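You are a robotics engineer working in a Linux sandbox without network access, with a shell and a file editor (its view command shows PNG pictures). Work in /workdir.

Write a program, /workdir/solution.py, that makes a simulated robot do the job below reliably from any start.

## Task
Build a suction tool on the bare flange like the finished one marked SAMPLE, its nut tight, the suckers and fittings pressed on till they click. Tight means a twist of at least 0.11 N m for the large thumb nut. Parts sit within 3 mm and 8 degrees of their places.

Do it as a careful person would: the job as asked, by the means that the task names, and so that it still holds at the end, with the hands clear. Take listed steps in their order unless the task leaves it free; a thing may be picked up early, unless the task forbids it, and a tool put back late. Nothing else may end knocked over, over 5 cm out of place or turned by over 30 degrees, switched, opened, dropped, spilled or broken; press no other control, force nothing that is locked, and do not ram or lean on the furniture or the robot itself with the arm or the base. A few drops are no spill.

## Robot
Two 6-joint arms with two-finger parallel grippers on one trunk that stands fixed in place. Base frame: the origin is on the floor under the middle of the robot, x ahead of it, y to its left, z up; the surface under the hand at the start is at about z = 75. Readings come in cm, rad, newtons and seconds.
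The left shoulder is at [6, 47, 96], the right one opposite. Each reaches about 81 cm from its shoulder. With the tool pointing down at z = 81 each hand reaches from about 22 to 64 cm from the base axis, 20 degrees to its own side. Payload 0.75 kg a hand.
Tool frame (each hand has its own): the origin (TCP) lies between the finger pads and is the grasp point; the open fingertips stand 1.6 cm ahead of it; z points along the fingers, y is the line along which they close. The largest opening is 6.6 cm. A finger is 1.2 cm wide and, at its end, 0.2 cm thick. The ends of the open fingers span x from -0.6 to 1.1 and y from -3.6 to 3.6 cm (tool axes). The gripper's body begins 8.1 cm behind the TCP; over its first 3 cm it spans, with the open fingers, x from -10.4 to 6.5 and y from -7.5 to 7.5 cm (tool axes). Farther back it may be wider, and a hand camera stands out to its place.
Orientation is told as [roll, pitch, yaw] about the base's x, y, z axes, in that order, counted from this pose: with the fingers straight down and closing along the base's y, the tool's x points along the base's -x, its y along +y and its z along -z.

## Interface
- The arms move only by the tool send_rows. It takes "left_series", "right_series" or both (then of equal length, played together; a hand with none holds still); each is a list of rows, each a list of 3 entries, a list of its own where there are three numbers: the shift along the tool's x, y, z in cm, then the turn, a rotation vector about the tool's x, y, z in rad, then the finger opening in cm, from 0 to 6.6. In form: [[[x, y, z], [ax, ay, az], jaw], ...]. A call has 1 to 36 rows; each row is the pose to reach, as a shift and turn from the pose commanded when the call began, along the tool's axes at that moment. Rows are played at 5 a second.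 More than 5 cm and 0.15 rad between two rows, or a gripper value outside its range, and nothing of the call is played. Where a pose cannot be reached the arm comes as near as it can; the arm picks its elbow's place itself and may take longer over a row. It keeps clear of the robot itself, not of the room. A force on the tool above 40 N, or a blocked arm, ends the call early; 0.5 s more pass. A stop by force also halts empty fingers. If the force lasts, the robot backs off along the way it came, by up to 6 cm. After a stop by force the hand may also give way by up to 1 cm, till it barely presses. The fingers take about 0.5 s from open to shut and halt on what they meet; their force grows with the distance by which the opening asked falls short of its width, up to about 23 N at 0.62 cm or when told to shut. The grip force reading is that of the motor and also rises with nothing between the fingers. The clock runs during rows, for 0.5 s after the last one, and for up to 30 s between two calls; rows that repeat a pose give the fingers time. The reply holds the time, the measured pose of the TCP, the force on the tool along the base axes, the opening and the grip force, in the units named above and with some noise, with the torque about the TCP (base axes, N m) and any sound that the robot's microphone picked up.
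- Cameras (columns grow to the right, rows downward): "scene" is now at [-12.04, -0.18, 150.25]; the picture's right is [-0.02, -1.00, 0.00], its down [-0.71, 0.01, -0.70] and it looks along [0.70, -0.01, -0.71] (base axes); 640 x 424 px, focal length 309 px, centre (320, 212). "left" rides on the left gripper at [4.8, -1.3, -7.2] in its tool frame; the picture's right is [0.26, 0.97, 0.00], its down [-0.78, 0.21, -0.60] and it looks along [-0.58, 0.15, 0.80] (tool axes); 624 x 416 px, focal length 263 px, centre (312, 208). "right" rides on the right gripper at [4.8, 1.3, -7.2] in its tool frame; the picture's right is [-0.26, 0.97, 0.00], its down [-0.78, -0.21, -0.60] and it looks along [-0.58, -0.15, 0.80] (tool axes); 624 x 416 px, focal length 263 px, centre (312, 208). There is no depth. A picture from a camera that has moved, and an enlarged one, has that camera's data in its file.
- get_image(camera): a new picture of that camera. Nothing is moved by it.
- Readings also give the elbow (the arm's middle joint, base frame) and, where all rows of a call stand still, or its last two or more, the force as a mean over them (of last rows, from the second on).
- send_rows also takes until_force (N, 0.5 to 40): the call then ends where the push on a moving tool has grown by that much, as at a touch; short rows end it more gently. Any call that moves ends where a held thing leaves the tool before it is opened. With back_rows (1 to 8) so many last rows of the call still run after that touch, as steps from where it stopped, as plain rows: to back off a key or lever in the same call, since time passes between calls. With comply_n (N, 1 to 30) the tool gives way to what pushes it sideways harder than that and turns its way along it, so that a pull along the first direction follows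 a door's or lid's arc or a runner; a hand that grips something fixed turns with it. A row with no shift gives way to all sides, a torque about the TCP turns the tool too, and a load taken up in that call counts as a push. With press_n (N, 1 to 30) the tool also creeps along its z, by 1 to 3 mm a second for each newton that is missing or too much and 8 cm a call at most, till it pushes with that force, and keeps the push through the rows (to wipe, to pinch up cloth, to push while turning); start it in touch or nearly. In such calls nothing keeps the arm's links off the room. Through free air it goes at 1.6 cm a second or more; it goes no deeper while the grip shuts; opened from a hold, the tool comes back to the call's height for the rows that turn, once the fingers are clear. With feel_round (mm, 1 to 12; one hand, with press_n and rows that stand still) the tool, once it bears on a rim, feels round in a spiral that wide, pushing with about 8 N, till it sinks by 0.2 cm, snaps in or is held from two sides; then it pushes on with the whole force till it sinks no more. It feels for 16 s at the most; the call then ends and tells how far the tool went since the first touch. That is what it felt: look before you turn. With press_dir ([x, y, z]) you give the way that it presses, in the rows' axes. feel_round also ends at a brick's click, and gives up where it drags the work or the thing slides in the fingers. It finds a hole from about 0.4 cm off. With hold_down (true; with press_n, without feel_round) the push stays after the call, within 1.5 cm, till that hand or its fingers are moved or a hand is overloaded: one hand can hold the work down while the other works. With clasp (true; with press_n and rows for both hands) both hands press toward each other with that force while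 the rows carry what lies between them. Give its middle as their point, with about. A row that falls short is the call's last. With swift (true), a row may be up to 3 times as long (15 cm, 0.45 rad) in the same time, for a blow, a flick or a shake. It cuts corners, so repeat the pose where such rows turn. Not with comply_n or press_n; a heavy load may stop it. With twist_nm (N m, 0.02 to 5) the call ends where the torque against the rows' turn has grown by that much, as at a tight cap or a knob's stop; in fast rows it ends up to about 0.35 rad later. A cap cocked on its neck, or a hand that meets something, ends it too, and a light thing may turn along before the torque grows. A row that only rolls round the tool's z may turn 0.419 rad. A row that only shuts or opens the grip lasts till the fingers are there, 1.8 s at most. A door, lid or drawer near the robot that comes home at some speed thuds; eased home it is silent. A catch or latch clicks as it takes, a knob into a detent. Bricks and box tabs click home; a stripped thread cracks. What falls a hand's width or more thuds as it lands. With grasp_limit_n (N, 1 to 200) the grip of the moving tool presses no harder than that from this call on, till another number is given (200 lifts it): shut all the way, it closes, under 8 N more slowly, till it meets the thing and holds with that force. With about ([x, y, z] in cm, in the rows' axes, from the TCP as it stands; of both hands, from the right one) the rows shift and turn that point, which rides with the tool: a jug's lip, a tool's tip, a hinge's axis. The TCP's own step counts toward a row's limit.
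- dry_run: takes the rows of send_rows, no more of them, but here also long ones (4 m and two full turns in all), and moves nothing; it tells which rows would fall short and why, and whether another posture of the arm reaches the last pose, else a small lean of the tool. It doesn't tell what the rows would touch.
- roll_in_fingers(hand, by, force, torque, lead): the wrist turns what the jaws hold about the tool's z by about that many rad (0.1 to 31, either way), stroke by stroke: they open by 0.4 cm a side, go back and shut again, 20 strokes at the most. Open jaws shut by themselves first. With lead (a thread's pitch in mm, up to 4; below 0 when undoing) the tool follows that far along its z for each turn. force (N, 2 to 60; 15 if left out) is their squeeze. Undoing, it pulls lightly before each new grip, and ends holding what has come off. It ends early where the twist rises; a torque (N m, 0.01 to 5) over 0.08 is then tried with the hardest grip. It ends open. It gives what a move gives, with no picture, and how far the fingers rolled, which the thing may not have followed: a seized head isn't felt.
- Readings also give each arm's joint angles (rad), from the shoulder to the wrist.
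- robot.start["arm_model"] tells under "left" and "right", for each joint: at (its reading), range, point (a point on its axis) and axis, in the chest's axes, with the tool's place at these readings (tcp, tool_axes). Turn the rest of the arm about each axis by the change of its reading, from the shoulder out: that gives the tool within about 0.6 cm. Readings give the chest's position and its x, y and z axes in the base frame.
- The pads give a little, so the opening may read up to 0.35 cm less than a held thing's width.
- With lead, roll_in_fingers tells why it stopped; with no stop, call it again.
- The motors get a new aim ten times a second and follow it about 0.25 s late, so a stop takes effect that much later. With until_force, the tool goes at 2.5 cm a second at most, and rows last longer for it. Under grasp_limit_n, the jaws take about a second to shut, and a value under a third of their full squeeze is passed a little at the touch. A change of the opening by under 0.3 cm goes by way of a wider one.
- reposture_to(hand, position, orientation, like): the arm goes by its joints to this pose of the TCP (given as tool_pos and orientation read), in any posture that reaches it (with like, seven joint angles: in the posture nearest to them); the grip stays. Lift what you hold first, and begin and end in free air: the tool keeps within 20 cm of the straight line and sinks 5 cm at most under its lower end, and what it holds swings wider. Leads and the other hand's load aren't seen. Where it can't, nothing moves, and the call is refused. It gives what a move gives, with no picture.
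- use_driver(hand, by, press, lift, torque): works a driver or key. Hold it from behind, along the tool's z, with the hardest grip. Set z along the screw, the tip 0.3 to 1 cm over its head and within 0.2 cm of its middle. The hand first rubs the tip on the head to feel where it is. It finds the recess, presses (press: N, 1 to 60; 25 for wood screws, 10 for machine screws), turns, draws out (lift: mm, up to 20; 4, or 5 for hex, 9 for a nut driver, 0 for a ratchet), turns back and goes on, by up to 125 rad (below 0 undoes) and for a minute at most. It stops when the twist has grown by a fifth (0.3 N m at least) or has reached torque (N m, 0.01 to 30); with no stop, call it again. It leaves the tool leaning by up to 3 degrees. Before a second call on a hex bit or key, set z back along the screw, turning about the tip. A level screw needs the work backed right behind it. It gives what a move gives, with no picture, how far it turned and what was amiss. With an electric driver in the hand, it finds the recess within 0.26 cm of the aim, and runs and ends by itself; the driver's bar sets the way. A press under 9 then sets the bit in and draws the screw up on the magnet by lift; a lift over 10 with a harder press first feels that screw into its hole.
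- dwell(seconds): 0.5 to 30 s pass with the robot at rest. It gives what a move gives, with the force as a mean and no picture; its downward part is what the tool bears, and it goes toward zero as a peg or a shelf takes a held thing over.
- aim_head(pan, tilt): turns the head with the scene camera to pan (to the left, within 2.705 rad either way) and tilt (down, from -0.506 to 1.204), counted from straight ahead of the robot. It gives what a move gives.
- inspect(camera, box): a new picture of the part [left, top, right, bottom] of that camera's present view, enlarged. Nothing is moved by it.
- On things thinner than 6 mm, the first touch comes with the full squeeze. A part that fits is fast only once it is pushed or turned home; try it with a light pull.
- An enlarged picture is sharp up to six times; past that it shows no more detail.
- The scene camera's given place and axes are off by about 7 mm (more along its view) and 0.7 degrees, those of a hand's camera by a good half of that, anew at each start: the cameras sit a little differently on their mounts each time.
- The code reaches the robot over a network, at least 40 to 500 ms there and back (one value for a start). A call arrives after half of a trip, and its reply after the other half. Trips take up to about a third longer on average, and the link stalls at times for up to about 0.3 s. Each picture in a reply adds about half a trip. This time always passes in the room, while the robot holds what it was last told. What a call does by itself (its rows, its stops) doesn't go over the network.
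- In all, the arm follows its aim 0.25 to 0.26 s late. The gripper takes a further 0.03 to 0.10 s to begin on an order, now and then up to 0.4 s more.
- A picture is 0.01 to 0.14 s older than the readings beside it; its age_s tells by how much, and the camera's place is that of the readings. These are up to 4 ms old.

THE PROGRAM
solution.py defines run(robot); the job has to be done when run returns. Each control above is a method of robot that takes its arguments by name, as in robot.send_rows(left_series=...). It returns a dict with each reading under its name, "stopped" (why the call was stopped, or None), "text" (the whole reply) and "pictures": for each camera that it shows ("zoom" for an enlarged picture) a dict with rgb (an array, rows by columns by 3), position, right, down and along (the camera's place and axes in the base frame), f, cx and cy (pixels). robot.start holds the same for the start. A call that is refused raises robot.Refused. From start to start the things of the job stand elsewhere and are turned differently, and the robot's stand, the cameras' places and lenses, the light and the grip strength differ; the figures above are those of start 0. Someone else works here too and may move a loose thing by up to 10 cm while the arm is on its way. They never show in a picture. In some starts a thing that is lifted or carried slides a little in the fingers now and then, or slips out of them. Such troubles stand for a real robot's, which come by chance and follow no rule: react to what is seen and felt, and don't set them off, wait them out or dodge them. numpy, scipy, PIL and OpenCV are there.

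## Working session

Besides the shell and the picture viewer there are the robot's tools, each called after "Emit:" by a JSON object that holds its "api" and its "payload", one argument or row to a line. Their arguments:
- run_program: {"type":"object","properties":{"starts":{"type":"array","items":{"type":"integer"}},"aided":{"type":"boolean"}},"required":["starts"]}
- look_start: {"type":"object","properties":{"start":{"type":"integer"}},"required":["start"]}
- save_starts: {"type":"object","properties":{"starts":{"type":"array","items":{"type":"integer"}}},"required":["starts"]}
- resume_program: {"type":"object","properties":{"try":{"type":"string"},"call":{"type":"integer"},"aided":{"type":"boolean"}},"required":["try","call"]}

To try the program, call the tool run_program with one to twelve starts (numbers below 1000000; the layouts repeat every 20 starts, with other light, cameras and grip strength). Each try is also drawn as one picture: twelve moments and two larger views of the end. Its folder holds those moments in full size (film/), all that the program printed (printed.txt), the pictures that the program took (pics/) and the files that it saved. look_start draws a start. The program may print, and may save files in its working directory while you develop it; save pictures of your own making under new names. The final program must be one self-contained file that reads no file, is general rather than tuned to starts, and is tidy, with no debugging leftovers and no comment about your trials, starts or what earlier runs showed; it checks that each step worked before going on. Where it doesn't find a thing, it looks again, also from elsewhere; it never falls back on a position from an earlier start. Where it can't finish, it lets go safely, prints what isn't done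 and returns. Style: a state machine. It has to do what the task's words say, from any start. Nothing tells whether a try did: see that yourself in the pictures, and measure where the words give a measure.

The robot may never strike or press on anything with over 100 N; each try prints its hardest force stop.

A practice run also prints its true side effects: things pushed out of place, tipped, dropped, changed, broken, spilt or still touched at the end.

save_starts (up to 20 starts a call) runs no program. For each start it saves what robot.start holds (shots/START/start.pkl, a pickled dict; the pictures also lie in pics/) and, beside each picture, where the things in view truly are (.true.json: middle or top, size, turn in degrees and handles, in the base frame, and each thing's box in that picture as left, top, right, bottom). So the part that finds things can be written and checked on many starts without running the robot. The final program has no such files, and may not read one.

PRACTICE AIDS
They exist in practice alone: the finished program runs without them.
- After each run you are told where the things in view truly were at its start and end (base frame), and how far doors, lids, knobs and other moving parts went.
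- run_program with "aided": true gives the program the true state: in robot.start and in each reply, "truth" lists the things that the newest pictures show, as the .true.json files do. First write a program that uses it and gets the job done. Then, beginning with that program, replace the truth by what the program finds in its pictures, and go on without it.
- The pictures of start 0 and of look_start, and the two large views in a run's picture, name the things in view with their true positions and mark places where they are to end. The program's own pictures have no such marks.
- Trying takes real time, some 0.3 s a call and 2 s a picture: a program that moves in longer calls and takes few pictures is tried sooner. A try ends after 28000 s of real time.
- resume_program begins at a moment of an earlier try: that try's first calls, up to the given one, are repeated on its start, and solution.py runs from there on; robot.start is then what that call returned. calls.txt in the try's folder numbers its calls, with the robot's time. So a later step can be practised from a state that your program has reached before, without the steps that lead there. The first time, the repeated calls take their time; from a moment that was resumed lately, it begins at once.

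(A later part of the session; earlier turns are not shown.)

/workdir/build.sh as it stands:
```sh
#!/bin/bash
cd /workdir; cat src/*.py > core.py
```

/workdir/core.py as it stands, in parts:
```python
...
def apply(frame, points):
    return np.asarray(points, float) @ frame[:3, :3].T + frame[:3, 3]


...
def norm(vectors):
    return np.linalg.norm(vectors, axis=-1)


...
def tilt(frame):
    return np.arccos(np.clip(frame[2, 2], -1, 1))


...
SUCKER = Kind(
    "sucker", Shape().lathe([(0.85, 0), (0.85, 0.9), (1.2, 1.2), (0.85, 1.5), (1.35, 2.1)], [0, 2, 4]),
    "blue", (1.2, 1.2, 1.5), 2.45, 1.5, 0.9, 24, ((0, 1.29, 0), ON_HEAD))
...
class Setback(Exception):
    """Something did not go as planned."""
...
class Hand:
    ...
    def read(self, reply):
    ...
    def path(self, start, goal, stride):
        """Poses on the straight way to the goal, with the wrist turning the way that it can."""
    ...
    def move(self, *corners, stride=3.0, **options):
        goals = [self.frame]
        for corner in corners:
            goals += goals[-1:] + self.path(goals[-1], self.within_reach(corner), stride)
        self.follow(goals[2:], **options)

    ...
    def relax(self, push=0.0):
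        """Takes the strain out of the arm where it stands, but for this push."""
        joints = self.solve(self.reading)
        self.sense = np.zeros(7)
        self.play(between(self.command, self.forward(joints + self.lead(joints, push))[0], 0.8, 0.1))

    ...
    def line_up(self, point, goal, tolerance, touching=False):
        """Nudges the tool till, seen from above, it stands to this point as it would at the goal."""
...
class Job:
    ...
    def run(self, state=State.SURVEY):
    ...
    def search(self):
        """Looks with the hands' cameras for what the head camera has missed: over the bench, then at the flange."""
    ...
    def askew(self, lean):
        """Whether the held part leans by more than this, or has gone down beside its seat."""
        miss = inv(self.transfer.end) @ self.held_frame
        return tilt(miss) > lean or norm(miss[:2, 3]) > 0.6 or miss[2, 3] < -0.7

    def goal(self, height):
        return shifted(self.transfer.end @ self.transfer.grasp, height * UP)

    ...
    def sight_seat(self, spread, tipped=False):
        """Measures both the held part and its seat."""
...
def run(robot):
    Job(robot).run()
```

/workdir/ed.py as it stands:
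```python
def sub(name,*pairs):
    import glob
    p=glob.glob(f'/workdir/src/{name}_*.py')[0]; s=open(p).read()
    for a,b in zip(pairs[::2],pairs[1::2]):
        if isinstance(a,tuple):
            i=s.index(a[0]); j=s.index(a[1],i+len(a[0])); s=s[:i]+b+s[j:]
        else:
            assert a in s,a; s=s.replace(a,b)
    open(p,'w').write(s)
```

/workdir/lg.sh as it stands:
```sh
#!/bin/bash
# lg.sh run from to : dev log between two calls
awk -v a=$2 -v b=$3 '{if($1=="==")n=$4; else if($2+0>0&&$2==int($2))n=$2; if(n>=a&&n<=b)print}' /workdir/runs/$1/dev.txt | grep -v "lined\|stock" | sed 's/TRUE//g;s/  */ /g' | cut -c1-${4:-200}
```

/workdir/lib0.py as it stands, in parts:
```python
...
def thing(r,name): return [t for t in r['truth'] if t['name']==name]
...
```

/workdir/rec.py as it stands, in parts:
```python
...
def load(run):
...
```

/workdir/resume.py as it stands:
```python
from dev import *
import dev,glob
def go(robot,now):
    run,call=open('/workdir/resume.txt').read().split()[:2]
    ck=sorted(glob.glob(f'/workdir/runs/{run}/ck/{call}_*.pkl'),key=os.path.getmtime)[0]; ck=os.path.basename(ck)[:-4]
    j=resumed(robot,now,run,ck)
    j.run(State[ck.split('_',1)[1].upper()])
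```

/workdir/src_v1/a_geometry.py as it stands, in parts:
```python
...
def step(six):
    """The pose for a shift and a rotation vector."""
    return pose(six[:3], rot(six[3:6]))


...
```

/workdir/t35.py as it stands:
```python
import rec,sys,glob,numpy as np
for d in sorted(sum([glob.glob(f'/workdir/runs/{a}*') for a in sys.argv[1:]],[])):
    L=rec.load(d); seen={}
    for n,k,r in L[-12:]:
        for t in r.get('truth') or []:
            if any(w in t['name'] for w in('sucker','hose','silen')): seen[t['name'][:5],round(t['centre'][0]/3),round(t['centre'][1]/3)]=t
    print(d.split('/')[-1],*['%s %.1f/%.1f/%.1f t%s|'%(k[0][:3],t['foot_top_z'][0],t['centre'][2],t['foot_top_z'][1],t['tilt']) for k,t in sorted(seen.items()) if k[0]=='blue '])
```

```bash
cd /workdir && python3 t35.py 011 018 019 020 023 029 | grep -o "blu 8[^|]*" | awk '{print $3}' | sort | uniq -c | tr '\n' ' '; python3 t35.py 011 018 019 020 023 029 | grep -o "blu 8[^|]*" | awk -F/ '{print $2}' | sort | uniq -c | tr '\n' ' '; echo; ./lg.sh 029_start48 416 533 215 | grep -v "sight\|PICK\|PRESS\|^ held" | sed 's/fla \[.*//'; python3 - <<'EOF'
import sys; sys.path.insert(0,'/workdir')
import rec
L=rec.load('/workdir/runs/029_start48')
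for n,k,r in L[-6:]:
    if r.get('truth') and n=='inspect': T=r['truth']
print([(t['name'][:9],t['centre'],t['tilt'],t['yaw']) for t in T])
EOF
```

```text
     17 t0      44 t1      47 t2      27 t3      11 t4       5 t5       8 t6       1 t7       1 t8       1 82.3       1 82.4     140 82.5      16 82.6       2 82.7       1 82.9 
== SEAT call 416 t 592.9 real 740 right sucker cost -0.2 lean 1 head 84 [38.76 -9.16 76.59] -> [37.19 -4.56 81.32] first sucker on the white arm
 seat 419 held 0.80/72 [ 0.24 -0.01 0.65] [-0.1 -0.7] w2.25 | fl 0.64/474 0.61/138 err [-0.06 0.03 3.45] [-0.1 0.5 -0.4] Fz -0.4 suc [37.6, -3.8] z84.8 tilt0 yaw24.0 
 seat 422 held 0.74/72 [ 0.24 -0.01 0.66] [-0.2 -0.7] w2.25 | fl 0.74/359 0.68/73 err [-0.06 0.15 1.32] [-0.2 0.4 0.1] Fz 2.6 suc [37.5, -3.9] z82.7 tilt0 yaw24.0 
 wiggle 427 0.2 [0.12 0.28 0.66] Fz 3.1
 seat 430 held 0.85/73 [ 0.2 -0.02 0.73] [-2.9 -0.7] w2.23 | fl 0.66/328 0.80/54 err [ 0.01 -0.02 0.44] [ 2.9 1.2 -1.3] Fz 4.9 suc [37.6, -3.6] z81.8 tilt3 yaw25.0 
 seat 436 held 0.82/73 [ 0.2 -0.02 0.74] [-2.9 -0.7] w2.23 | fl 0.65/325 0.75/58 err [-0.01 -0.03 0.39] [ 3.6 1.4 -0.3] Fz 6.2 suc [37.6, -3.6] z81.6 tilt4 yaw26.0 
 !! 437 {'heard': 'snap'}
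 release 437 [ 0.03 -0.06 -0.06] [ 3.5 1.2 -0.1] Fz 7.8
== SEAT call 450 t 645.2 real 796 left sucker cost -0.3 lean 1 head -44 [33.3 10.23 76.49] -> [34.45 3. 81.19] second sucker on the black arm
 seat 453 held 0.82/76 [ 0.28 -0.01 0.56] [-0. -0.8] w2.34 | fl 0.64/626 0.60/142 err [-0.12 0.13 3.21] [-0.2 -0.8 1.6] Fz -0.7 suc [35.1, 3.8] z84.6 tilt1 yaw-64.0 
 seat 456 held 0.83/76 [ 0.28 -0.01 0.55] [-0.1 -0.8] w2.34 | fl 0.67/513 0.65/95 err [0.1 0.14 1.54] [-0.4 -0.4 -0.1] Fz 2.0 suc [35.1, 3.5] z82.9 tilt1 yaw-66.0 
 seat 462 held 0.87/72 [ 0.26 -0.01 0.54] [4. 0.1] w2.33 | fl 0.69/438 0.62/52 err [-0.06 0.02 0.55] [-2.8 0.3 0.5] Fz 4.0 suc [35.1, 3.8] z81.7 tilt4 yaw-67.0 
 seat 466 held 0.87/71 [ 0.26 -0.01 0.54] [4. 0.3] w2.33 | fl 0.70/436 0.60/50 err [-0.04 0.02 0.29] [-2.7 0.6 0.5] Fz 6.0 suc [35.1, 3.8] z81.4 tilt4 yaw-68.0 
 !! 468 {'heard': 'snap'}
 release 468 [ 0.06 -0.11 -0.14] [-2.6 0.5 0.3] Fz 8.2
== SEAT call 480 t 683.2 real 845 left sucker cost 10.3 lean 2 head 38 [51.95 16.8 76.52] -> [27.15 0.71 81.39] second sucker on the white arm
 seat 483 held 0.82/69 [ 0.08 -0.01 -0.03] [1.7 1.3] w2.02 | fl 0.71/542 0.74/138 err [-0.08 0.12 3.19] [-0.1 1.1 -0.3] Fz 2.7 suc [27.4, 1.3] z84.6 tilt1 yaw87.0 
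 seat 486 held 0.80/71 [ 0.12 -0.02 -0.1 ] [1.6 1.5] w2.02 | fl 0.70/466 0.73/88 err [0.11 0.19 1.29] [0. 0.1 0.2] Fz 0.4 suc [27.6, 1.2] z82.6 tilt0 yaw88.0 
 seat 491 held 0.82/69 [ 0.12 -0.02 -0.08] [1.1 1.4] w2.02 | fl 0.68/425 0.83/68 err [0.03 0.03 0.52] [ 1.8 0.5 -0. ] Fz 4.3 suc [27.4, 1.1] z81.8 tilt0 yaw88.0 
 seat 494 held 0.86/69 [ 0.11 -0.02 -0.08] [1.2 1.4] w2.02 | fl 0.70/432 0.91/74 err [0.03 0.03 0.4 ] [ 2.1 0.8 -0.4] Fz 6.9 suc [27.4, 1.1] z81.7 tilt0 yaw88.0 
 !! 495 {'heard': 'snap'}
 release 495 [-0.02 0.02 -0.1 ] [ 2. 0.8 -0.4] Fz 7.6
== SEAT call 509 t 724.6 real 902 right sucker cost -0.3 lean 2 head 3 [ 35.9 -25.49 77. ] -> [29.53 -6.94 81.37] first sucker on the black arm
 seat 512 held 0.84/71 [ 0.29 -0.05 0.9 ] [-0.5 2. ] w2.28 | fl 0.69/653 0.64/217 err [0.08 0.2 3.27] [-1.3 3.4 0.8] Fz -0.7 suc [29.7, -6.2] z84.6 tilt4 yaw-48.0 
 seat 515 held 0.77/71 [ 0.28 -0.06 0.92] [-0.5 2.3] w2.28 | fl 0.72/597 0.60/131 err [0.09 0.01 1.51] [-0.4 0.2 -0.3] Fz 1.9 suc [30.0, -6.3] z83.0 tilt1 yaw-49.0 
 seat 519 held 0.80/71 [ 0.29 -0.05 0.91] [-0.6 2.3] w2.28 | fl 0.73/543 0.60/95 err [-0.15 -0.06 0.57] [ 2. -0.1 0.2] Fz 5.5 suc [29.8, -6.6] z82.0 tilt0 yaw-49.0 
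 seat 522 held 0.76/67 [ 0.25 -0.05 0.91] [3.1 1.8] w2.28 | fl 0.72/539 0.59/93 err [ 0.03 -0.08 0.17] [-2.2 -0.7 0.1] Fz 7.2 suc [29.9, -6.5] z81.5 tilt4 yaw-49.0 
 seat 525 held 0.81/66 [ 0.25 -0.05 0.9 ] [4.7 1.8] w2.26 | fl 0.75/526 0.57/90 err [ 0.09 -0.07 -0.1 ] [-3.5 -0.6 -0.1] Fz 6.9 suc [29.9, -6.5] z81.1 tilt6 yaw-49.0 
 !! 526 {'heard': 'snap'}
 release 526 [-0.02 -0.09 -0.37] [-3.4 -0.7 -0. ] Fz 9.6
== INSPECT call 529 t 748.8 real 942 
== FINISH call 532 t 753.1 real 948 
PRINT 533 The suction tool is built. 0.90/31 0.74/86 0.81/121
END call 533 t 758.7 real 953 pics 174 cpu 66 MB 233
[('bare tool', [32.5, -1.3, 78.9], 0, -117.0), ('red colla', [32.5, -1.3, 77.8], 0, -132.0), ('black cro', [32.5, -1.3, 80.6], 0, -117.0), ('white cro', [32.5, -1.3, 81.1], 0, -25.0), ('large thu', [32.5, -1.3, 81.7], 0, 13.0), ('black hos', [31.4, 3.2, 77.1], 0, -27.0), ('brass sil', [28.2, -3.2, 77.1], 0, 172.0), ('blue suck', [27.4, 1.1, 82.5], 1, 88.0), ('blue suck', [37.5, -3.7, 82.5], 4, 25.0), ('blue suck', [35.0, 3.7, 82.5], 1, -68.0), ('blue suck', [29.9, -6.4, 82.5], 6, -49.0), ('small woo', [49.5, -22.0, 75.5], 0, -90.0), ('short tes', [60.0, -30.0, 78.7], 0, -93.0), ('middle te', [68.0, -28.5, 79.5], 0, -88.0)]
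```

```bash
cd /workdir && python3 t35.py 011 018 019 020 023 029 | grep "t[678]|\|82\.[79]/" | sed 's/blu //g'; cat t25.py
```

```text
018_start3 81.4/82.5/83.5 t0| 81.3/82.5/83.8 t6| 81.3/82.5/83.7 t3| 81.4/82.5/83.7 t3|
019_start13 81.4/82.5/83.6 t1| 81.3/82.6/83.8 t7| 81.4/82.5/83.7 t2| 81.4/82.5/83.5 t0|
019_start14 81.4/82.5/83.6 t2| 81.4/82.5/83.7 t2| 81.3/82.5/83.8 t6| 81.4/82.5/83.6 t1|
019_start9 81.5/82.6/83.7 t2| 81.4/82.5/83.6 t2| 81.3/82.5/83.8 t6| 81.4/82.5/83.6 t2|
020_start10 81.4/82.5/83.6 t2| 81.4/82.5/83.5 t1| 81.3/82.6/83.8 t6| 81.4/82.5/83.5 t0|
020_start16 81.3/82.5/83.8 t6| 81.3/82.5/83.7 t5| 81.4/82.6/83.7 t3| 81.4/82.5/83.6 t1|
020_start910003 81.4/82.5/83.6 t1| 81.3/82.5/83.8 t6| 74.1/76.0/78.0 t75| 81.4/82.5/83.6 t2|
020_start910019 81.4/82.5/83.7 t2| 81.3/82.5/83.6 t3| 81.6/82.7/83.8 t2| 81.4/82.5/83.6 t2| 81.4/82.5/83.5 t0|
023_start30 81.4/82.5/83.6 t2| 81.5/82.6/83.7 t2| 81.7/82.9/84.0 t4| 81.4/82.6/83.7 t4| 81.4/82.5/83.6 t2|
023_start33 81.3/82.5/83.7 t4| 81.4/82.5/83.6 t1| 81.4/82.5/83.6 t2| 81.6/82.7/83.8 t2| 81.5/82.5/83.6 t0|
023_start34 81.4/82.5/83.6 t2| 81.3/82.6/83.8 t8| 81.4/82.5/83.6 t1| 81.4/82.5/83.6 t1| 81.4/82.5/83.7 t3|
023_start35 81.4/82.6/83.7 t4| 81.3/82.6/83.8 t6| 81.4/82.5/83.6 t2| 81.4/82.5/83.7 t2|
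029_start48 81.4/82.5/83.6 t1| 81.3/82.5/83.8 t6| 81.3/82.5/83.7 t4| 81.4/82.5/83.6 t1|
"""sucker seatings: tilt and height history"""
import re,glob,sys
for d in sorted(sum([glob.glob(f'/workdir/runs/{a}*') for a in sys.argv[2:]],[])):
    on=False; out=[]
    for l in open(d+'/dev.txt'):
        if l.startswith('== SEAT'):
            on=sys.argv[1] in l.split('cost')[0]; cur=[l.split()[3]]; big=0
        if not on: continue
        m=re.search(r'(seat|release) \d+ .*?(?:err )?\[([^\]]*)\] \[([^\]]*)\] Fz (\S+)',l)
        if m:
            e=list(map(float,m[2].split())); a=list(map(float,m[3].split())); t=(a[0]**2+a[1]**2)**.5; big=max(big,t if e[2]<1 else 0)
            if e[2]<2: cur.append('%s%.2f/%.0f°/%s'%('R' if m[1][0]=='r' else '',e[2],t,m[4]))
        if 'wiggle' in l: cur.append('w')
        if ' anew ' in l: cur.append('G')
        if 'snap' in l: cur.append('S')
        if 'PRINT' in l: cur.append(l.split(None,2)[2][:12].strip())
        if 'release' in l or 'RECOVER' in l:
            on=False; out.append((big,cur))
    print(d.split('/')[-1],[round(b) for b,c in out])
    for b,c in out:
        if b>6: print('    ',*c)
```

```bash
cd /workdir && cat > t36.py <<'EOF'
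import rec,sys,glob,numpy as np
rows=[]
for d in sorted(sum([glob.glob(f'/workdir/runs/{a}*') for a in sys.argv[3:]],[])):
    L=rec.load(d)
    for i,(n,k,r) in enumerate(L):
        if 'snap' in str(r.get('heard')):
            s='left' if 'left_series' in k else 'right'; p=np.array(r[s+'_tool_pos'])
            def get(r):
                return min([t for t in r.get('truth') or [] if any(w in t['name'] for w in('sucker','hose','silen'))],key=lambda t:np.linalg.norm(t['centre']-p),default=None)
            t=get(r)
            if t is None or sys.argv[1] not in t['name']: continue
            h=[get(x[2]) for x in L[i-1:i+int(sys.argv[2])] if x[0]=='send_rows' or x is L[i-1]]; h=[x['tilt'] for x in h if x]
            rows.append((max(h),d.split('/')[-1].replace('_start',':'),i,h))
for r in sorted(rows)[::-1][:28]: print(r[1],r[2],''.join(map(str,r[3])),end=' | ')
print(len(rows))
EOF
python3 t36.py sucker 6 019 020 023 029;  python3 t36.py hose 6 019 020 023 029 | cut -c1-200; python3 t36.py silen 6 019 020 023 029 | cut -c1-200
```

```text
023:35 521 1112128888 | 029:48 526 61111666 | 023:34 551 6778888 | 019:14 476 3887777 | 019:13 731 7887777 | 020:910003 567 555777 | 020:10 453 4555577 | 023:36 586 6663333 | 023:35 453 6664444 | 020:16 577 444666 | 020:16 543 5546666 | 020:10 392 4663333 | 019:9 479 3556666 | 029:48 437 4445555 | 029:41 489 5553333 | 023:36 548 5554444 | 023:34 508 4553333 | 023:34 434 555555 | 020:910019 682 5553333 | 020:910018 596 255333 | 020:16 510 555444 | 020:1 548 444555 | 019:13 565 2335555 | 019:11 891 4453333 | 019:11 864 5553333 | 029:49 514 222444 | 029:48 468 444111 | 029:47 438 4444444 | 132
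023:37 80 432000 | 023:36 116 422000 | 023:39 110 2000000 | 020:910003 138 222000 | 020:7 109 2110000 | 029:49 84 1110000 | 029:46 95 111000 | 029:45 77 1110000 | 029:44 90 111000 | 029:43 94 111000 |
020:910000 199 544000 | 023:31 109 4330000 | 019:900002 418 31100 | 029:48 141 2100000 | 029:46 124 2220000 | 029:43 121 211000 | 029:42 145 211000 | 023:37 107 2110000 | 023:36 140 2110000 | 023:33 1
```

```bash
cd /workdir && cat > /tmp/e7.py <<'EOF'
from ed import sub
sub('g','''            raise Setback(f"the {step.kind.name} does not click home")
''','''            raise Setback(f"the {step.kind.name} does not click home")
        elif step.kind is SUCKER:
            self.set_upright()
''','''    def holds_fast(self):''','''    def set_upright(self):
        """Rights a sucker that has clicked home, since it stays at any lean that it is left with."""
        hand = self.hand
        for _ in range(3):
            hand.relax(push=2)
            self.sight_seat(0.15)
            if not self.askew(0.05):
                return
            hand.move(self.goal(self.height), stride=0.3, push=2)
            hand.line_up(apply(self.transfer.end, 2 * SUCKER.middle), self.goal(self.height), 0.06, True)

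    def holds_fast(self):''')
EOF
PYTHONPATH=/workdir python3 /tmp/e7.py && ./build.sh && python3 - <<'EOF'
s=open('/workdir/resume.py').read()
s=s.replace("    j.run(","""    if j.transfer and not hasattr(j.transfer,'width'):
        j.transfer.width=j.transfer.thing.kind.width
        for h in j.hands: h.width=j.transfer.width
    j.run(""")
open('/workdir/resume.py','w').write(s)
EOF
ls runs/023_start34/ck runs/023_start35/ck runs/029_start48/ck | grep "press\|:" | sort -n | tail -14 | tr '\n' ' '; echo "029_start48 430" > resume.txt
```

```text
262_press.pkl 292_press.pkl 422_press.pkl 430_press.pkl 445_press.pkl 460_press.pkl 462_press.pkl 476_press.pkl 491_press.pkl 491_press.pkl 508_press.pkl 519_press.pkl 539_press.pkl 549_press.pkl 
```

Emit:
{"api": "resume_program", "payload": {
  "try": "029_start48",
  "call": 430,
  "aided": true
}}

```text
start 48: the program ran to its end; ended at 776 s after 128 calls; force stops 0; side effects: none; picture: runs/030_start48/film.png
truly, at the start (base frame, cm): bare tool flange middle [44.5, 0.3, 78.9], turned -92.0 degrees; red collar middle [49.2, 9.2, 76.2], turned -90.0 degrees; black cross arm middle [34.1, 21.2, 76.6], turned 7.0 degrees; white cross arm middle [34.9, -11.9, 76.1], turned 91.0 degrees; large thumb nut middle [42.2, -27.6, 75.7], turned 8.0 degrees; black hose fitting middle [41.4, 9.3, 76.2], turned -1.0 degrees; brass silencer middle [51.6, -5.6, 76.3], turned -177.0 degrees; blue sucker middle [52.4, 17.4, 76.1], turned 79.0 degrees; blue sucker middle [35.1, 2.5, 76.1], turned -169.0 degrees; blue sucker middle [33.5, 10.7, 76.1], turned -21.0 degrees; blue sucker middle [35.9, -24.9, 76.1], turned -78.0 degrees; small wooden holder middle [49.5, -22.0, 75.5], turned -90.0 degrees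; short test block middle [60.0, -30.0, 78.7], turned -93.0 degrees; middle test block middle [68.0, -28.5, 79.5], turned -88.0 degrees
truly, at the end (base frame, cm): bare tool flange middle [32.5, -1.3, 78.9], turned -117.0 degrees; red collar middle [32.5, -1.3, 77.8], turned -132.0 degrees; black cross arm middle [32.5, -1.3, 80.6], turned -117.0 degrees; white cross arm middle [32.5, -1.3, 81.1], turned -25.0 degrees; large thumb nut middle [32.5, -1.3, 81.7], turned 13.0 degrees; black hose fitting middle [31.4, 3.2, 77.1], turned -27.0 degrees; brass silencer middle [28.2, -3.2, 77.1], turned 172.0 degrees; blue sucker middle [27.4, 1.1, 82.5], turned 85.0 degrees; blue sucker middle [37.6, -3.7, 82.5], turned 26.0 degrees; blue sucker middle [35.0, 3.7, 82.5], turned -66.0 degrees; blue sucker middle [30.0, -6.3, 82.5], turned -50.0 degrees; small wooden holder middle [49.5, -22.0, 75.5], turned -90.0 degrees; short test block middle [60.0, -30.0, 78.7], turned -93.0 degrees; usb stick middle [56.4, -61.7, 75.4], turned -20.0 degrees
truly, parts that move: parts scale tare button slides from 0 (shut) to 2 (open) mm: -0 at the start, -0 to -0 on the way, -0 at the end; power switch turns from 0 (shut) to 20 (open) degrees: 20 at the start, 20 to 20 on the way, 20 at the end; down button slides from 0 (shut) to 3 (open) mm: -0 at the start, -0 to -0 on the way, -0 at the end
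```

```bash
cd /workdir && cat > t37.py <<'EOF'
"""after the snap: measured/true tilts, and final ones"""
import re,glob,sys,rec,collections
H=collections.Counter()
for d in sorted(sum([glob.glob(f'/workdir/runs/{a}*') for a in sys.argv[1:]],[])):
    out=[]; on=False; suc=True
    for l in open(d+'/dev.txt'):
        if l.startswith('== SEAT'): suc='sucker' in l.split('cost')[0]
        if not suc: continue
        if 'snap' in l: on=True; out.append('|')
        if 'pop' in l: out.append('POP')
        m=re.search(r'(seat|release) (\d+) .*?(?:err )?\[([^\]]*)\] \[([^\]]*)\] Fz (\S+)(?: TRUE suc \[.*?\] z\S+ tilt(\d+))?',l)
        if m and on:
            a=list(map(float,m[4].split())); out.append('%s%.1f/%s'%('R' if m[1][0]=='r' else '',(a[0]**2+a[1]**2)**.5,m[6] or m[2]))
            if m[1][0]=='r': on=False
    T=[r['truth'] for n,k,r in rec.load(d)[-8:] if r.get('truth')]
    fin=max(([t['tilt'] for t in x if 'sucker' in t['name'] and t['centre'][2]>80] for x in T[::-1]),key=len,default=[]); H.update(fin)
    print(d.split('start')[-1],*out,'final',fin)
print(sorted(H.items()))
EOF
python3 t37.py 030
```

```text
48 | 5.0/4 0.1/0 R0.1/450 | 3.1/2 0.4/1 R0.4/490 | 2.6/1 R2.6/522 | 1.1/3 R1.1/551 final [2, 0, 0, 1]
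[(0, 2), (1, 1), (2, 1)]
```

Emit:
{"api": "run_program", "payload": {
  "starts": [42,50,51,52,53,54,55,56,57,58,59],
  "aided": true
}}

```text
start 42: the program ran to its end; ended at 856 s after 601 calls; force stops 0; side effects: none; picture: runs/031_start42/film.png
truly, at the start (base frame, cm): bare tool flange middle [43.0, 8.6, 78.9], turned -88.0 degrees; red collar middle [29.9, 10.0, 76.2], turned -12.0 degrees; black cross arm middle [36.7, 26.5, 76.6], turned 178.0 degrees; white cross arm middle [34.4, -2.5, 76.1], turned -82.0 degrees; large thumb nut middle [28.5, -6.6, 75.7], turned 151.0 degrees; black hose fitting middle [44.5, -1.3, 76.2], turned 12.0 degrees; brass silencer middle [34.5, 11.7, 76.3], turned -170.0 degrees; blue sucker middle [24.7, 15.2, 76.1], turned -80.0 degrees; blue sucker middle [32.5, 16.1, 76.1], turned 3.0 degrees; blue sucker middle [37.1, -15.2, 76.1], turned -98.0 degrees; blue sucker middle [32.7, -23.5, 76.1], turned 67.0 degrees; small wooden holder middle [44.5, -12.0, 75.5], turned -90.0 degrees; short test block middle [55.0, -20.0, 78.7], turned -93.0 degrees; middle test block middle [63.0, -18.5, 79.5], turned -88.0 degrees; power switch middle [64.2, -28.2, 79.8], turned to 20.0 degrees (shut 0.0, open 20.0); tall test block middle [71.0, -20.0, 80.5], turned -82.0 degrees
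truly, at the end (base frame, cm): bare tool flange middle [35.2, 2.9, 78.9], turned -98.0 degrees; black cross arm middle [35.2, 2.9, 80.6], turned 83.0 degrees; white cross arm middle [35.2, 2.9, 81.1], turned 171.0 degrees; large thumb nut middle [35.2, 2.9, 81.7], turned 136.0 degrees; black hose fitting middle [32.7, 6.9, 77.1], turned -43.0 degrees; brass silencer middle [31.7, -0.3, 77.1], turned -130.0 degrees; blue sucker middle [40.7, 2.0, 82.5], turned 86.0 degrees; blue sucker middle [35.9, 8.4, 82.5], turned -30.0 degrees; blue sucker middle [29.6, 3.8, 82.5], turned -141.0 degrees; blue sucker middle [34.5, -2.7, 82.5], turned 106.0 degrees; usb stick middle [51.4, -51.7, 75.4], turned -20.0 degrees; speed dial middle [64.2, -40.3, 80.4], turned to 70.0 degrees (shut 0.0, open 70.0); short test block middle [55.0, -20.0, 78.7], turned -93.0 degrees; small wooden holder middle [44.5, -12.0, 75.5], turned -90.0 degrees; emergency stop middle [70.1, -39.7, 81.5], slid to 0.0 (shut 0.0, open 0.7)
truly, parts that move: power switch turns from 0 (shut) to 20 (open) degrees: 20 at the start, 20 to 20 on the way, 20 at the end; speed dial turns from 0 (shut) to 70 (open) degrees: 70 at the start, 70 to 70 on the way, 70 at the end; down button slides from 0 (shut) to 3 (open) mm: -0 at the start, -0 to -0 on the way, -0 at the end; probe button slides from 0 (shut) to 3 (open) mm: -0 at the start, -0 to -0 on the way, -0 at the end; parts scale tare button slides from 0 (shut) to 2 (open) mm: -0 at the start, -0 to -0 on the way, -0 at the end; emergency stop slides from 0 (shut) to 7 (open) mm: 0 at the start, 0 to 0 on the way, 0 at the end

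start 50: the program ran to its end; ended at 870 s after 535 calls; force stops 0; side effects: none; picture: runs/031_start50/film.png
truly, at the start (base frame, cm): bare tool flange middle [46.1, 6.5, 78.9], turned -101.0 degrees; red collar middle [50.8, 17.3, 76.2], turned 151.0 degrees; black cross arm middle [37.1, 21.7, 76.6], turned -98.0 degrees; white cross arm middle [35.4, -10.3, 76.1], turned -105.0 degrees; large thumb nut middle [28.7, 7.6, 75.7], turned -17.0 degrees; black hose fitting middle [49.5, -2.8, 76.2], turned -44.0 degrees; brass silencer middle [44.9, -2.6, 76.3], turned 89.0 degrees; blue sucker middle [32.5, 33.7, 76.1], turned -163.0 degrees; blue sucker middle [36.9, 5.9, 76.1], turned -35.0 degrees; blue sucker middle [29.0, -13.9, 76.1], turned -171.0 degrees; blue sucker middle [38.6, -24.6, 76.1], turned -145.0 degrees; small wooden holder middle [49.5, -12.0, 75.5], turned -90.0 degrees
truly, at the end (base frame, cm): bare tool flange middle [31.2, -4.9, 78.9], turned -122.0 degrees; red collar middle [31.2, -4.8, 77.8], turned 73.0 degrees; black cross arm middle [31.2, -4.9, 80.6], turned -123.0 degrees; white cross arm middle [31.2, -4.8, 81.1], turned 148.0 degrees; large thumb nut middle [31.2, -4.9, 81.7], turned -127.0 degrees; black hose fitting middle [30.6, -0.2, 77.1], turned -136.0 degrees; brass silencer middle [26.8, -6.3, 77.1], turned 73.0 degrees; blue sucker middle [34.3, -0.2, 82.5], turned 93.0 degrees; blue sucker middle [26.5, -1.9, 82.5], turned 36.0 degrees; blue sucker middle [36.0, -7.8, 82.5], turned -123.0 degrees; blue sucker middle [28.2, -9.6, 82.5], turned -116.0 degrees; usb stick middle [56.4, -51.7, 75.4], turned -20.0 degrees
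truly, parts that move: parts scale tare button slides from 0 (shut) to 2 (open) mm: -0 at the start, -0 to -0 on the way, -0 at the end; power switch turns from 0 (shut) to 20 (open) degrees: 20 at the start, 20 to 20 on the way, 20 at the end; speed dial turns from 0 (shut) to 70 (open) degrees: 70 at the start, 70 to 70 on the way, 70 at the end

start 51: the program ran to its end; ended at 762 s after 499 calls; force stops 0; side effects: none; picture: runs/031_start51/film.png
truly, at the start (base frame, cm): bare tool flange middle [28.9, 4.8, 78.9], turned -173.0 degrees; red collar middle [27.0, -4.7, 76.2], turned -75.0 degrees; black cross arm middle [39.3, 20.1, 76.6], turned -136.0 degrees; white cross arm middle [24.7, -26.6, 76.1], turned -73.0 degrees; large thumb nut middle [32.3, -3.7, 75.7], turned 127.0 degrees; black hose fitting middle [32.9, -16.2, 76.2], turned -133.0 degrees; brass silencer middle [41.9, -31.1, 76.3], turned -115.0 degrees; blue sucker middle [23.2, 20.0, 76.1], turned -127.0 degrees; blue sucker middle [28.2, 14.1, 76.1], turned 122.0 degrees; blue sucker middle [41.4, -5.0, 76.1], turned 65.0 degrees; blue sucker middle [22.4, -10.7, 76.1], turned -167.0 degrees; small wooden holder middle [39.5, -17.0, 75.5], turned -90.0 degrees; short test block middle [50.0, -25.0, 78.7], turned -93.0 degrees; middle test block middle [58.0, -23.5, 79.5], turned -88.0 degrees; power switch middle [59.2, -33.2, 79.8], turned to 20.0 degrees (shut 0.0, open 20.0); down button middle [58.7, -37.7, 79.8], slid to -0.0 (shut 0.0, open 0.3)
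truly, at the end (base frame, cm): bare tool flange middle [27.3, 5.5, 78.9], turned 163.0 degrees; red collar middle [27.3, 5.5, 77.8], turned -122.0 degrees; black cross arm middle [27.3, 5.5, 80.6], turned -17.0 degrees; white cross arm middle [27.3, 5.5, 81.1], turned -106.0 degrees; large thumb nut middle [27.3, 5.5, 81.7], turned 34.0 degrees; black hose fitting middle [31.6, 7.3, 77.1], turned -148.0 degrees; brass silencer middle [24.7, 9.5, 77.1], turned 156.0 degrees; blue sucker middle [22.0, 7.1, 82.5], turned -140.0 degrees; blue sucker middle [28.9, 10.9, 82.5], turned 98.0 degrees; blue sucker middle [25.7, 0.2, 82.5], turned 96.0 degrees; blue sucker middle [32.7, 3.9, 82.5], turned 123.0 degrees; usb stick middle [46.4, -56.7, 75.4], turned -20.0 degrees; short test block middle [50.0, -25.0, 78.7], turned -93.0 degrees; speed dial middle [59.2, -45.3, 80.4], turned to 70.0 degrees (shut 0.0, open 70.0); probe button middle [59.1, -41.0, 79.8], slid to -0.0 (shut 0.0, open 0.3); down button middle [58.7, -37.7, 79.8], slid to -0.0 (shut 0.0, open 0.3)
truly, parts that move: power switch turns from 0 (shut) to 20 (open) degrees: 20 at the start, 20 to 20 on the way, 20 at the end; down button slides from 0 (shut) to 3 (open) mm: -0 at the start, -0 to -0 on the way, -0 at the end; speed dial turns from 0 (shut) to 70 (open) degrees: 70 at the start, 70 to 70 on the way, 70 at the end; probe button slides from 0 (shut) to 3 (open) mm: -0 at the start, -0 to -0 on the way, -0 at the end; parts scale tare button slides from 0 (shut) to 2 (open) mm: -0 at the start, -0 to -0 on the way, -0 at the end; emergency stop slides from 0 (shut) to 7 (open) mm: 0 at the start, 0 to 0 on the way, 0 at the end

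start 52: the program ran to its end; ended at 857 s after 621 calls; force stops 0; side effects: none; picture: runs/031_start52/film.png
truly, at the start (base frame, cm): bare tool flange middle [44.2, 2.7, 78.9], turned -8.0 degrees; red collar middle [27.1, 11.2, 76.2], turned 173.0 degrees; black cross arm middle [48.6, 19.3, 76.6], turned 85.0 degrees; white cross arm middle [32.3, -26.1, 76.1], turned 98.0 degrees; large thumb nut middle [27.9, -1.8, 75.7], turned -49.0 degrees; black hose fitting middle [34.0, -4.7, 76.2], turned -118.0 degrees; brass silencer middle [38.6, -11.0, 76.3], turned 174.0 degrees; blue sucker middle [36.4, 20.7, 76.1], turned 28.0 degrees; blue sucker middle [26.7, 6.1, 76.1], turned -99.0 degrees; blue sucker middle [37.4, -16.0, 76.1], turned -85.0 degrees; blue sucker middle [30.5, -14.6, 76.1], turned 14.0 degrees; small wooden holder middle [44.5, -17.0, 75.5], turned -90.0 degrees; short test block middle [55.0, -25.0, 78.7], turned -93.0 degrees
truly, at the end (base frame, cm): bare tool flange middle [35.2, 2.7, 78.9], turned -15.0 degrees; red collar middle [35.2, 2.7, 77.8], turned 157.0 degrees; black cross arm middle [35.2, 2.7, 80.6], turned 164.0 degrees; white cross arm middle [35.2, 2.7, 81.1], turned 73.0 degrees; large thumb nut middle [35.2, 2.7, 81.7], turned 73.0 degrees; black hose fitting middle [30.9, 0.8, 77.1], turned -148.0 degrees; brass silencer middle [37.9, -1.1, 77.1], turned -128.0 degrees; blue sucker middle [36.8, 8.0, 82.5], turned -52.0 degrees; blue sucker middle [40.6, 1.1, 82.5], turned 111.0 degrees; blue sucker middle [29.8, 4.3, 82.5], turned -100.0 degrees; blue sucker middle [33.5, -2.6, 82.5], turned 27.0 degrees; usb stick middle [51.4, -56.7, 75.4], turned -20.0 degrees; short test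 block middle [55.0, -25.0, 78.7], turned -93.0 degrees; speed dial middle [64.2, -45.3, 80.4], turned to 70.0 degrees (shut 0.0, open 70.0); probe button middle [64.1, -41.0, 79.8], slid to -0.0 (shut 0.0, open 0.3); down button middle [63.7, -37.7, 79.8], slid to -0.0 (shut 0.0, open 0.3)
truly, parts that move: speed dial turns from 0 (shut) to 70 (open) degrees: 70 at the start, 70 to 70 on the way, 70 at the end; down button slides from 0 (shut) to 3 (open) mm: -0 at the start, -0 to -0 on the way, -0 at the end; probe button slides from 0 (shut) to 3 (open) mm: -0 at the start, -0 to -0 on the way, -0 at the end; parts scale tare button slides from 0 (shut) to 2 (open) mm: -0 at the start, -0 to -0 on the way, -0 at the end; power switch turns from 0 (shut) to 20 (open) degrees: 20 at the start, 20 to 20 on the way, 20 at the end; up button slides from 0 (shut) to 3 (open) mm: -0 at the start, -0 to -0 on the way, -0 at the end

start 53: the program ran to its end; ended at 846 s after 550 calls; force stops 0; side effects: none; picture: runs/031_start53/film.png
truly, at the start (base frame, cm): bare tool flange middle [48.7, -8.2, 78.9], turned -119.0 degrees; red collar middle [37.1, -2.4, 76.2], turned 107.0 degrees; black cross arm middle [46.5, 16.7, 76.6], turned 53.0 degrees; white cross arm middle [32.1, -22.9, 76.1], turned -103.0 degrees; large thumb nut middle [41.8, 5.8, 75.7], turned 29.0 degrees; black hose fitting middle [29.9, -6.6, 76.2], turned -154.0 degrees; blue sucker middle [28.7, 3.8, 76.1], turned -151.0 degrees; blue sucker middle [30.7, -1.5, 76.1], turned -92.0 degrees; blue sucker middle [38.6, -8.0, 76.1], turned 165.0 degrees; blue sucker middle [42.5, -31.7, 76.1], turned 124.0 degrees; small wooden holder middle [49.5, -27.0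, 75.5], turned -90.0 degrees
truly, at the end (base frame, cm): bare tool flange middle [32.0, 14.6, 78.9], turned -156.0 degrees; red collar middle [32.0, 14.6, 77.8], turned 86.0 degrees; black cross arm middle [32.0, 14.5, 80.6], turned 24.0 degrees; white cross arm middle [32.0, 14.6, 81.1], turned -65.0 degrees; large thumb nut middle [32.0, 14.6, 81.7], turned -6.0 degrees; black hose fitting middle [34.1, 18.8, 77.1], turned 36.0 degrees; brass silencer middle [27.5, 15.8, 77.1], turned 84.0 degrees; blue sucker middle [29.6, 19.7, 82.5], turned 138.0 degrees; blue sucker middle [37.1, 16.7, 82.5], turned 138.0 degrees; blue sucker middle [26.9, 12.3, 82.5], turned 172.0 degrees; blue sucker middle [34.3, 9.5, 82.5], turned 134.0 degrees; small wooden holder middle [49.5, -27.0, 75.5], turned -90.0 degrees; short test block middle [60.0, -35.0, 78.7], turned -93.0 degrees
truly, parts that move: parts scale tare button slides from 0 (shut) to 2 (open) mm: -0 at the start, -0 to -0 on the way, -0 at the end; power switch turns from 0 (shut) to 20 (open) degrees: 20 at the start, 20 to 20 on the way, 20 at the end; down button slides from 0 (shut) to 3 (open) mm: -0 at the start, -0 to -0 on the way, -0 at the end; probe button slides from 0 (shut) to 3 (open) mm: -0 at the start, -0 to -0 on the way, -0 at the end

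start 54: the program ran to its end; ended at 805 s after 568 calls; force stops 0; side effects: none; picture: runs/031_start54/film.png
truly, at the start (base frame, cm): bare tool flange middle [34.8, 15.4, 78.9], turned -102.0 degrees; red collar middle [51.3, 22.7, 76.2], turned 164.0 degrees; black cross arm middle [33.7, 33.6, 76.6], turned -102.0 degrees; white cross arm middle [48.9, 2.6, 76.1], turned -172.0 degrees; large thumb nut middle [33.4, -8.1, 75.7], turned -82.0 degrees; black hose fitting middle [43.8, -4.8, 76.2], turned -15.0 degrees; brass silencer middle [45.5, -16.0, 76.3], turned 124.0 degrees; blue sucker middle [50.8, 31.5, 76.1], turned -9.0 degrees; blue sucker middle [45.8, 14.2, 76.1], turned -74.0 degrees; blue sucker middle [44.2, 8.5, 76.1], turned -155.0 degrees; blue sucker middle [35.1, 4.9, 76.1], turned -157.0 degrees; small wooden holder middle [49.5, -7.0, 75.5], turned -90.0 degrees; short test block middle [60.0, -15.0, 78.7], turned -93.0 degrees
truly, at the end (base frame, cm): bare tool flange middle [33.7, 2.6, 78.9], turned -106.0 degrees; red collar middle [33.7, 2.6, 77.8], turned 104.0 degrees; black cross arm middle [33.7, 2.6, 80.6], turned 75.0 degrees; white cross arm middle [33.7, 2.6, 81.1], turned -15.0 degrees; large thumb nut middle [33.7, 2.6, 81.7], turned -112.0 degrees; black hose fitting middle [31.8, 6.9, 77.1], turned -120.0 degrees; brass silencer middle [29.8, -0.1, 77.1], turned 123.0 degrees; blue sucker middle [35.1, 7.9, 82.5], turned -82.0 degrees; blue sucker middle [39.1, 1.2, 82.5], turned -178.0 degrees; blue sucker middle [28.3, 4.0, 82.5], turned -142.0 degrees; blue sucker middle [32.2, -2.8, 82.5], turned -130.0 degrees; usb stick middle [56.4, -46.7, 75.4], turned -20.0 degrees
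truly, parts that move: power switch turns from 0 (shut) to 20 (open) degrees: 20 at the start, 20 to 20 on the way, 20 at the end; parts scale tare button slides from 0 (shut) to 2 (open) mm: -0 at the start, -0 to -0 on the way, -0 at the end; down button slides from 0 (shut) to 3 (open) mm: -0 at the start, -0 to -0 on the way, -0 at the end; probe button slides from 0 (shut) to 3 (open) mm: -0 at the start, -0 to -0 on the way, -0 at the end

start 55: the program ran to its end; ended at 916 s after 558 calls; force stops 0; side effects: none; picture: runs/031_start55/film.png
truly, at the start (base frame, cm): bare tool flange middle [56.5, 3.2, 78.9], turned 159.0 degrees; red collar middle [39.9, 8.7, 76.2], turned -118.0 degrees; black cross arm middle [47.2, 20.5, 76.6], turned -49.0 degrees; white cross arm middle [42.2, -16.7, 76.1], turned 131.0 degrees; large thumb nut middle [49.9, -7.1, 75.7], turned 106.0 degrees; black hose fitting middle [34.1, 1.6, 76.2], turned -69.0 degrees; brass silencer middle [44.9, 0.4, 76.3], turned -32.0 degrees; blue sucker middle [52.9, 34.7, 76.1], turned -171.0 degrees; blue sucker middle [40.5, 1.8, 76.1], turned -150.0 degrees; blue sucker middle [42.8, -5.6, 76.1], turned 131.0 degrees; blue sucker middle [54.9, -23.1, 76.1], turned 173.0 degrees; small wooden holder middle [54.5, -12.0, 75.5], turned -90.0 degrees; short test block middle [65.0, -20.0, 78.7], turned -93.0 degrees
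truly, at the end (base frame, cm): bare tool flange middle [34.8, -2.2, 78.9], turned 149.0 degrees; red collar middle [34.8, -2.1, 77.8], turned -164.0 degrees; black cross arm middle [34.8, -2.2, 80.6], turned 150.0 degrees; white cross arm middle [34.8, -2.2, 81.1], turned 59.0 degrees; large thumb nut middle [34.8, -2.2, 81.7], turned 122.0 degrees; black hose fitting middle [39.4, -1.5, 77.1], turned -147.0 degrees; brass silencer middle [33.3, 2.3, 77.1], turned -91.0 degrees; blue sucker middle [37.7, 2.6, 82.5], turned 170.0 degrees; blue sucker middle [30.0, 0.6, 82.5], turned -144.0 degrees; blue sucker middle [32.0, -7.0, 82.5], turned 130.0 degrees; blue sucker middle [39.6, -5.0, 82.5], turned -54.0 degrees; usb stick middle [61.4, -51.7, 75.4], turned -20.0 degrees
truly, parts that move: parts scale tare button slides from 0 (shut) to 2 (open) mm: -0 at the start, -0 to -0 on the way, -0 at the end; power switch turns from 0 (shut) to 20 (open) degrees: 20 at the start, 20 to 20 on the way, 20 at the end; down button slides from 0 (shut) to 3 (open) mm: -0 at the start, -0 to -0 on the way, -0 at the end

start 56: the program ran to its end; ended at 947 s after 656 calls; force stops 0; side effects: none; picture: runs/031_start56/film.png
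truly, at the start (base frame, cm): bare tool flange middle [50.8, 0.7, 78.9], turned 177.0 degrees; red collar middle [46.2, 8.9, 76.2], turned 5.0 degrees; black cross arm middle [37.6, 11.8, 76.6], turned 117.0 degrees; white cross arm middle [39.0, -14.0, 76.1], turned -90.0 degrees; large thumb nut middle [34.2, -8.3, 75.7], turned 47.0 degrees; black hose fitting middle [50.8, -8.9, 76.2], turned 2.0 degrees; brass silencer middle [43.0, -7.7, 76.3], turned 157.0 degrees; blue sucker middle [62.4, -3.0, 76.1], turned 59.0 degrees; blue sucker middle [52.9, 12.4, 76.1], turned 138.0 degrees; blue sucker middle [37.6, -0.5, 76.1], turned -70.0 degrees; blue sucker middle [48.1, -13.9, 76.1], turned -103.0 degrees; small wooden holder middle [54.5, -17.0, 75.5], turned -90.0 degrees; short test block middle [65.0, -25.0, 78.7], turned -93.0 degrees
truly, at the end (base frame, cm): bare tool flange middle [37.2, 12.0, 78.9], turned -174.0 degrees; red collar middle [37.2, 12.0, 77.8], turned -47.0 degrees; black cross arm middle [37.2, 12.0, 80.6], turned -175.0 degrees; white cross arm middle [37.1, 12.0, 81.1], turned -86.0 degrees; large thumb nut middle [37.2, 12.0, 81.7], turned 54.0 degrees; black hose fitting middle [40.4, 15.3, 77.1], turned -51.0 degrees; brass silencer middle [33.3, 14.6, 77.1], turned 119.0 degrees; blue sucker middle [42.7, 12.5, 82.5], turned 156.0 degrees; blue sucker middle [31.6, 11.5, 82.5], turned 144.0 degrees; blue sucker middle [36.7, 17.6, 82.5], turned -111.0 degrees; blue sucker middle [37.6, 6.4, 82.5], turned -141.0 degrees
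truly, parts that move: parts scale tare button slides from 0 (shut) to 2 (open) mm: -0 at the start, -0 to -0 on the way, -0 at the end

start 57: the program ran to its end; ended at 850 s after 519 calls; force stops 0; side effects: none; picture: runs/031_start57/film.png
truly, at the start (base frame, cm): bare tool flange middle [41.7, 0.3, 78.9], turned 27.0 degrees; red collar middle [46.2, 11.1, 76.2], turned 74.0 degrees; black cross arm middle [36.4, 24.1, 76.6], turned 62.0 degrees; white cross arm middle [34.0, -10.2, 76.1], turned -11.0 degrees; large thumb nut middle [27.4, 6.3, 75.7], turned 41.0 degrees; black hose fitting middle [24.5, -4.1, 76.2], turned 25.0 degrees; brass silencer middle [29.4, -28.1, 76.3], turned -50.0 degrees; blue sucker middle [47.4, 19.7, 76.1], turned 158.0 degrees; blue sucker middle [38.7, 14.3, 76.1], turned -1.0 degrees; blue sucker middle [24.4, -17.3, 76.1], turned -10.0 degrees; blue sucker middle [36.4, -20.4, 76.1], turned 179.0 degrees; small wooden holder middle [44.5, -17.0, 75.5], turned -90.0 degrees; short test block middle [55.0, -25.0, 78.7], turned -93.0 degrees; middle test block middle [63.0, -23.5, 79.5], turned -88.0 degrees
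truly, at the end (base frame, cm): bare tool flange middle [32.8, 1.2, 78.9], turned 12.0 degrees; red collar middle [32.7, 1.1, 77.8], turned 30.0 degrees; black cross arm middle [32.8, 1.1, 80.6], turned 11.0 degrees; white cross arm middle [32.8, 1.2, 81.1], turned 101.0 degrees; large thumb nut middle [32.8, 1.2, 81.7], turned -66.0 degrees; black hose fitting middle [29.8, -2.5, 77.1], turned -97.0 degrees; brass silencer middle [36.9, -1.0, 77.1], turned 61.0 degrees; blue sucker middle [31.7, 6.6, 82.5], turned 92.0 degrees; blue sucker middle [38.3, 2.2, 82.5], turned -116.0 degrees; blue sucker middle [33.8, -4.4, 82.5], turned 72.0 degrees; blue sucker middle [27.3, 0.1, 82.5], turned 159.0 degrees; usb stick middle [51.4, -56.7, 75.4], turned -20.0 degrees; short test block middle [55.0, -25.0, 78.7], turned -93.0 degrees; small wooden holder middle [44.5, -17.0, 75.5], turned -90.0 degrees; speed dial middle [64.2, -45.3, 80.4], turned to 70.0 degrees (shut 0.0, open 70.0); probe button middle [64.1, -41.0, 79.8], slid to -0.0 (shut 0.0, open 0.3)
truly, parts that move: down button slides from 0 (shut) to 3 (open) mm: -0 at the start, -0 to -0 on the way, -0 at the end; speed dial turns from 0 (shut) to 70 (open) degrees: 70 at the start, 70 to 70 on the way, 70 at the end; parts scale tare button slides from 0 (shut) to 2 (open) mm: -0 at the start, -0 to -0 on the way, -0 at the end; power switch turns from 0 (shut) to 20 (open) degrees: 20 at the start, 20 to 20 on the way, 20 at the end; probe button slides from 0 (shut) to 3 (open) mm: -0 at the start, -0 to -0 on the way, -0 at the end

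start 58: the program ran to its end; ended at 966 s after 590 calls; force stops 0; side effects: none; picture: runs/031_start58/film.png
truly, at the start (base frame, cm): bare tool flange middle [45.9, -4.6, 78.9], turned 165.0 degrees; red collar middle [30.5, -2.2, 76.2], turned 147.0 degrees; black cross arm middle [33.8, 7.5, 76.6], turned 10.0 degrees; white cross arm middle [33.7, -32.9, 76.1], turned 163.0 degrees; large thumb nut middle [45.9, -13.9, 75.7], turned -160.0 degrees; black hose fitting middle [24.0, -14.4, 76.2], turned 34.0 degrees; brass silencer middle [30.6, -9.3, 76.3], turned -123.0 degrees; blue sucker middle [47.8, 11.9, 76.1], turned -71.0 degrees; blue sucker middle [44.6, 5.3, 76.1], turned 5.0 degrees; blue sucker middle [25.1, -8.9, 76.1], turned -134.0 degrees; blue sucker middle [33.8, -14.8, 76.1], turned -166.0 degrees; small wooden holder middle [44.5, -27.0, 75.5], turned -90.0 degrees; short test block middle [55.0, -35.0, 78.7], turned -93.0 degrees; middle test block middle [63.0, -33.5, 79.5], turned -88.0 degrees; power switch middle [64.2, -43.2, 79.8], turned to 20.0 degrees (shut 0.0, open 20.0); tall test block middle [71.0, -35.0, 80.5], turned -82.0 degrees
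truly, at the end (base frame, cm): bare tool flange middle [32.3, -3.4, 78.9], turned 144.0 degrees; red collar middle [32.3, -3.5, 77.8], turned 127.0 degrees; black cross arm middle [32.3, -3.4, 80.6], turned -36.0 degrees; white cross arm middle [32.3, -3.5, 81.1], turned -126.0 degrees; large thumb nut middle [32.3, -3.4, 81.7], turned -165.0 degrees; black hose fitting middle [36.9, -3.1, 77.1], turned 151.0 degrees; brass silencer middle [31.1, 1.1, 77.1], turned 98.0 degrees; blue sucker middle [27.7, -0.2, 82.5], turned -44.0 degrees; blue sucker middle [35.5, 1.1, 82.5], turned -78.0 degrees; blue sucker middle [36.8, -6.7, 82.5], turned -23.0 degrees; blue sucker middle [29.0, -8.0, 82.5], turned -151.0 degrees; small wooden holder middle [44.5, -27.0, 75.5], turned -90.0 degrees; short test block middle [55.0, -35.0, 78.7], turned -93.0 degrees; down button middle [63.8, -47.7, 79.8], slid to -0.0 (shut 0.0, open 0.3); middle test block middle [63.0, -33.5, 79.5], turned -88.0 degrees; power switch middle [64.2, -43.2, 79.8], turned to 20.0 degrees (shut 0.0, open 20.0)
truly, parts that move: power switch turns from 0 (shut) to 20 (open) degrees: 20 at the start, 20 to 20 on the way, 20 at the end; down button slides from 0 (shut) to 3 (open) mm: -0 at the start, -0 to -0 on the way, -0 at the end; parts scale tare button slides from 0 (shut) to 2 (open) mm: -0 at the start, -0 to -0 on the way, -0 at the end

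start 59: the program ran to its end; ended at 709 s after 529 calls; force stops 0; side effects: none; picture: runs/031_start59/film.png
truly, at the start (base frame, cm): bare tool flange middle [42.4, 9.9, 78.9], turned -92.0 degrees; red collar middle [33.2, 18.3, 76.2], turned -165.0 degrees; black cross arm middle [30.0, 34.2, 76.6], turned 83.0 degrees; white cross arm middle [25.7, -12.0, 76.1], turned -75.0 degrees; large thumb nut middle [38.3, -12.3, 75.7], turned 74.0 degrees; black hose fitting middle [32.7, -7.0, 76.2], turned -3.0 degrees; brass silencer middle [24.0, 15.1, 76.3], turned -116.0 degrees; blue sucker middle [45.9, 22.7, 76.1], turned 27.0 degrees; blue sucker middle [26.5, 10.5, 76.1], turned 102.0 degrees; blue sucker middle [31.1, 1.6, 76.1], turned 38.0 degrees; blue sucker middle [32.6, 23.1, 76.1], turned -94.0 degrees; small wooden holder middle [44.5, -7.0, 75.5], turned -90.0 degrees; short test block middle [55.0, -15.0, 78.7], turned -93.0 degrees; middle test block middle [63.0, -13.5, 79.5], turned -88.0 degrees; tall test block middle [71.0, -15.0, 80.5], turned -82.0 degrees; lid middle [83.0, 37.0, 96.0], turned -90.0 degrees
truly, at the end (base frame, cm): bare tool flange middle [30.5, 2.9, 78.9], turned -103.0 degrees; red collar middle [30.6, 2.9, 77.8], turned -179.0 degrees; black cross arm middle [30.6, 2.9, 80.6], turned 77.0 degrees; white cross arm middle [30.6, 2.9, 81.1], turned 167.0 degrees; large thumb nut middle [30.5, 2.9, 81.7], turned 47.0 degrees; black hose fitting middle [28.4, 7.1, 77.1], turned -150.0 degrees; brass silencer middle [26.8, 0.1, 77.1], turned -68.0 degrees; blue sucker middle [25.1, 4.2, 82.5], turned 13.0 degrees; blue sucker middle [31.8, 8.4, 82.5], turned 69.0 degrees; blue sucker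 middle [29.3, -2.5, 82.5], turned 55.0 degrees; blue sucker middle [36.0, 1.7, 82.5], turned 148.0 degrees; usb stick middle [51.4, -46.7, 75.4], turned -20.0 degrees; speed dial middle [64.2, -35.3, 80.4], turned to 70.0 degrees (shut 0.0, open 70.0)
truly, parts that move: parts scale tare button slides from 0 (shut) to 2 (open) mm: -0 at the start, -0 to -0 on the way, -0 at the end; speed dial turns from 0 (shut) to 70 (open) degrees: 70 at the start, 70 to 70 on the way, 70 at the end; probe button slides from 0 (shut) to 3 (open) mm: -0 at the start, -0 to -0 on the way, -0 at the end; down button slides from 0 (shut) to 3 (open) mm: -0 at the start, -0 to -0 on the way, -0 at the end; power switch turns from 0 (shut) to 20 (open) degrees: 20 at the start, 20 to 20 on the way, 20 at the end
```

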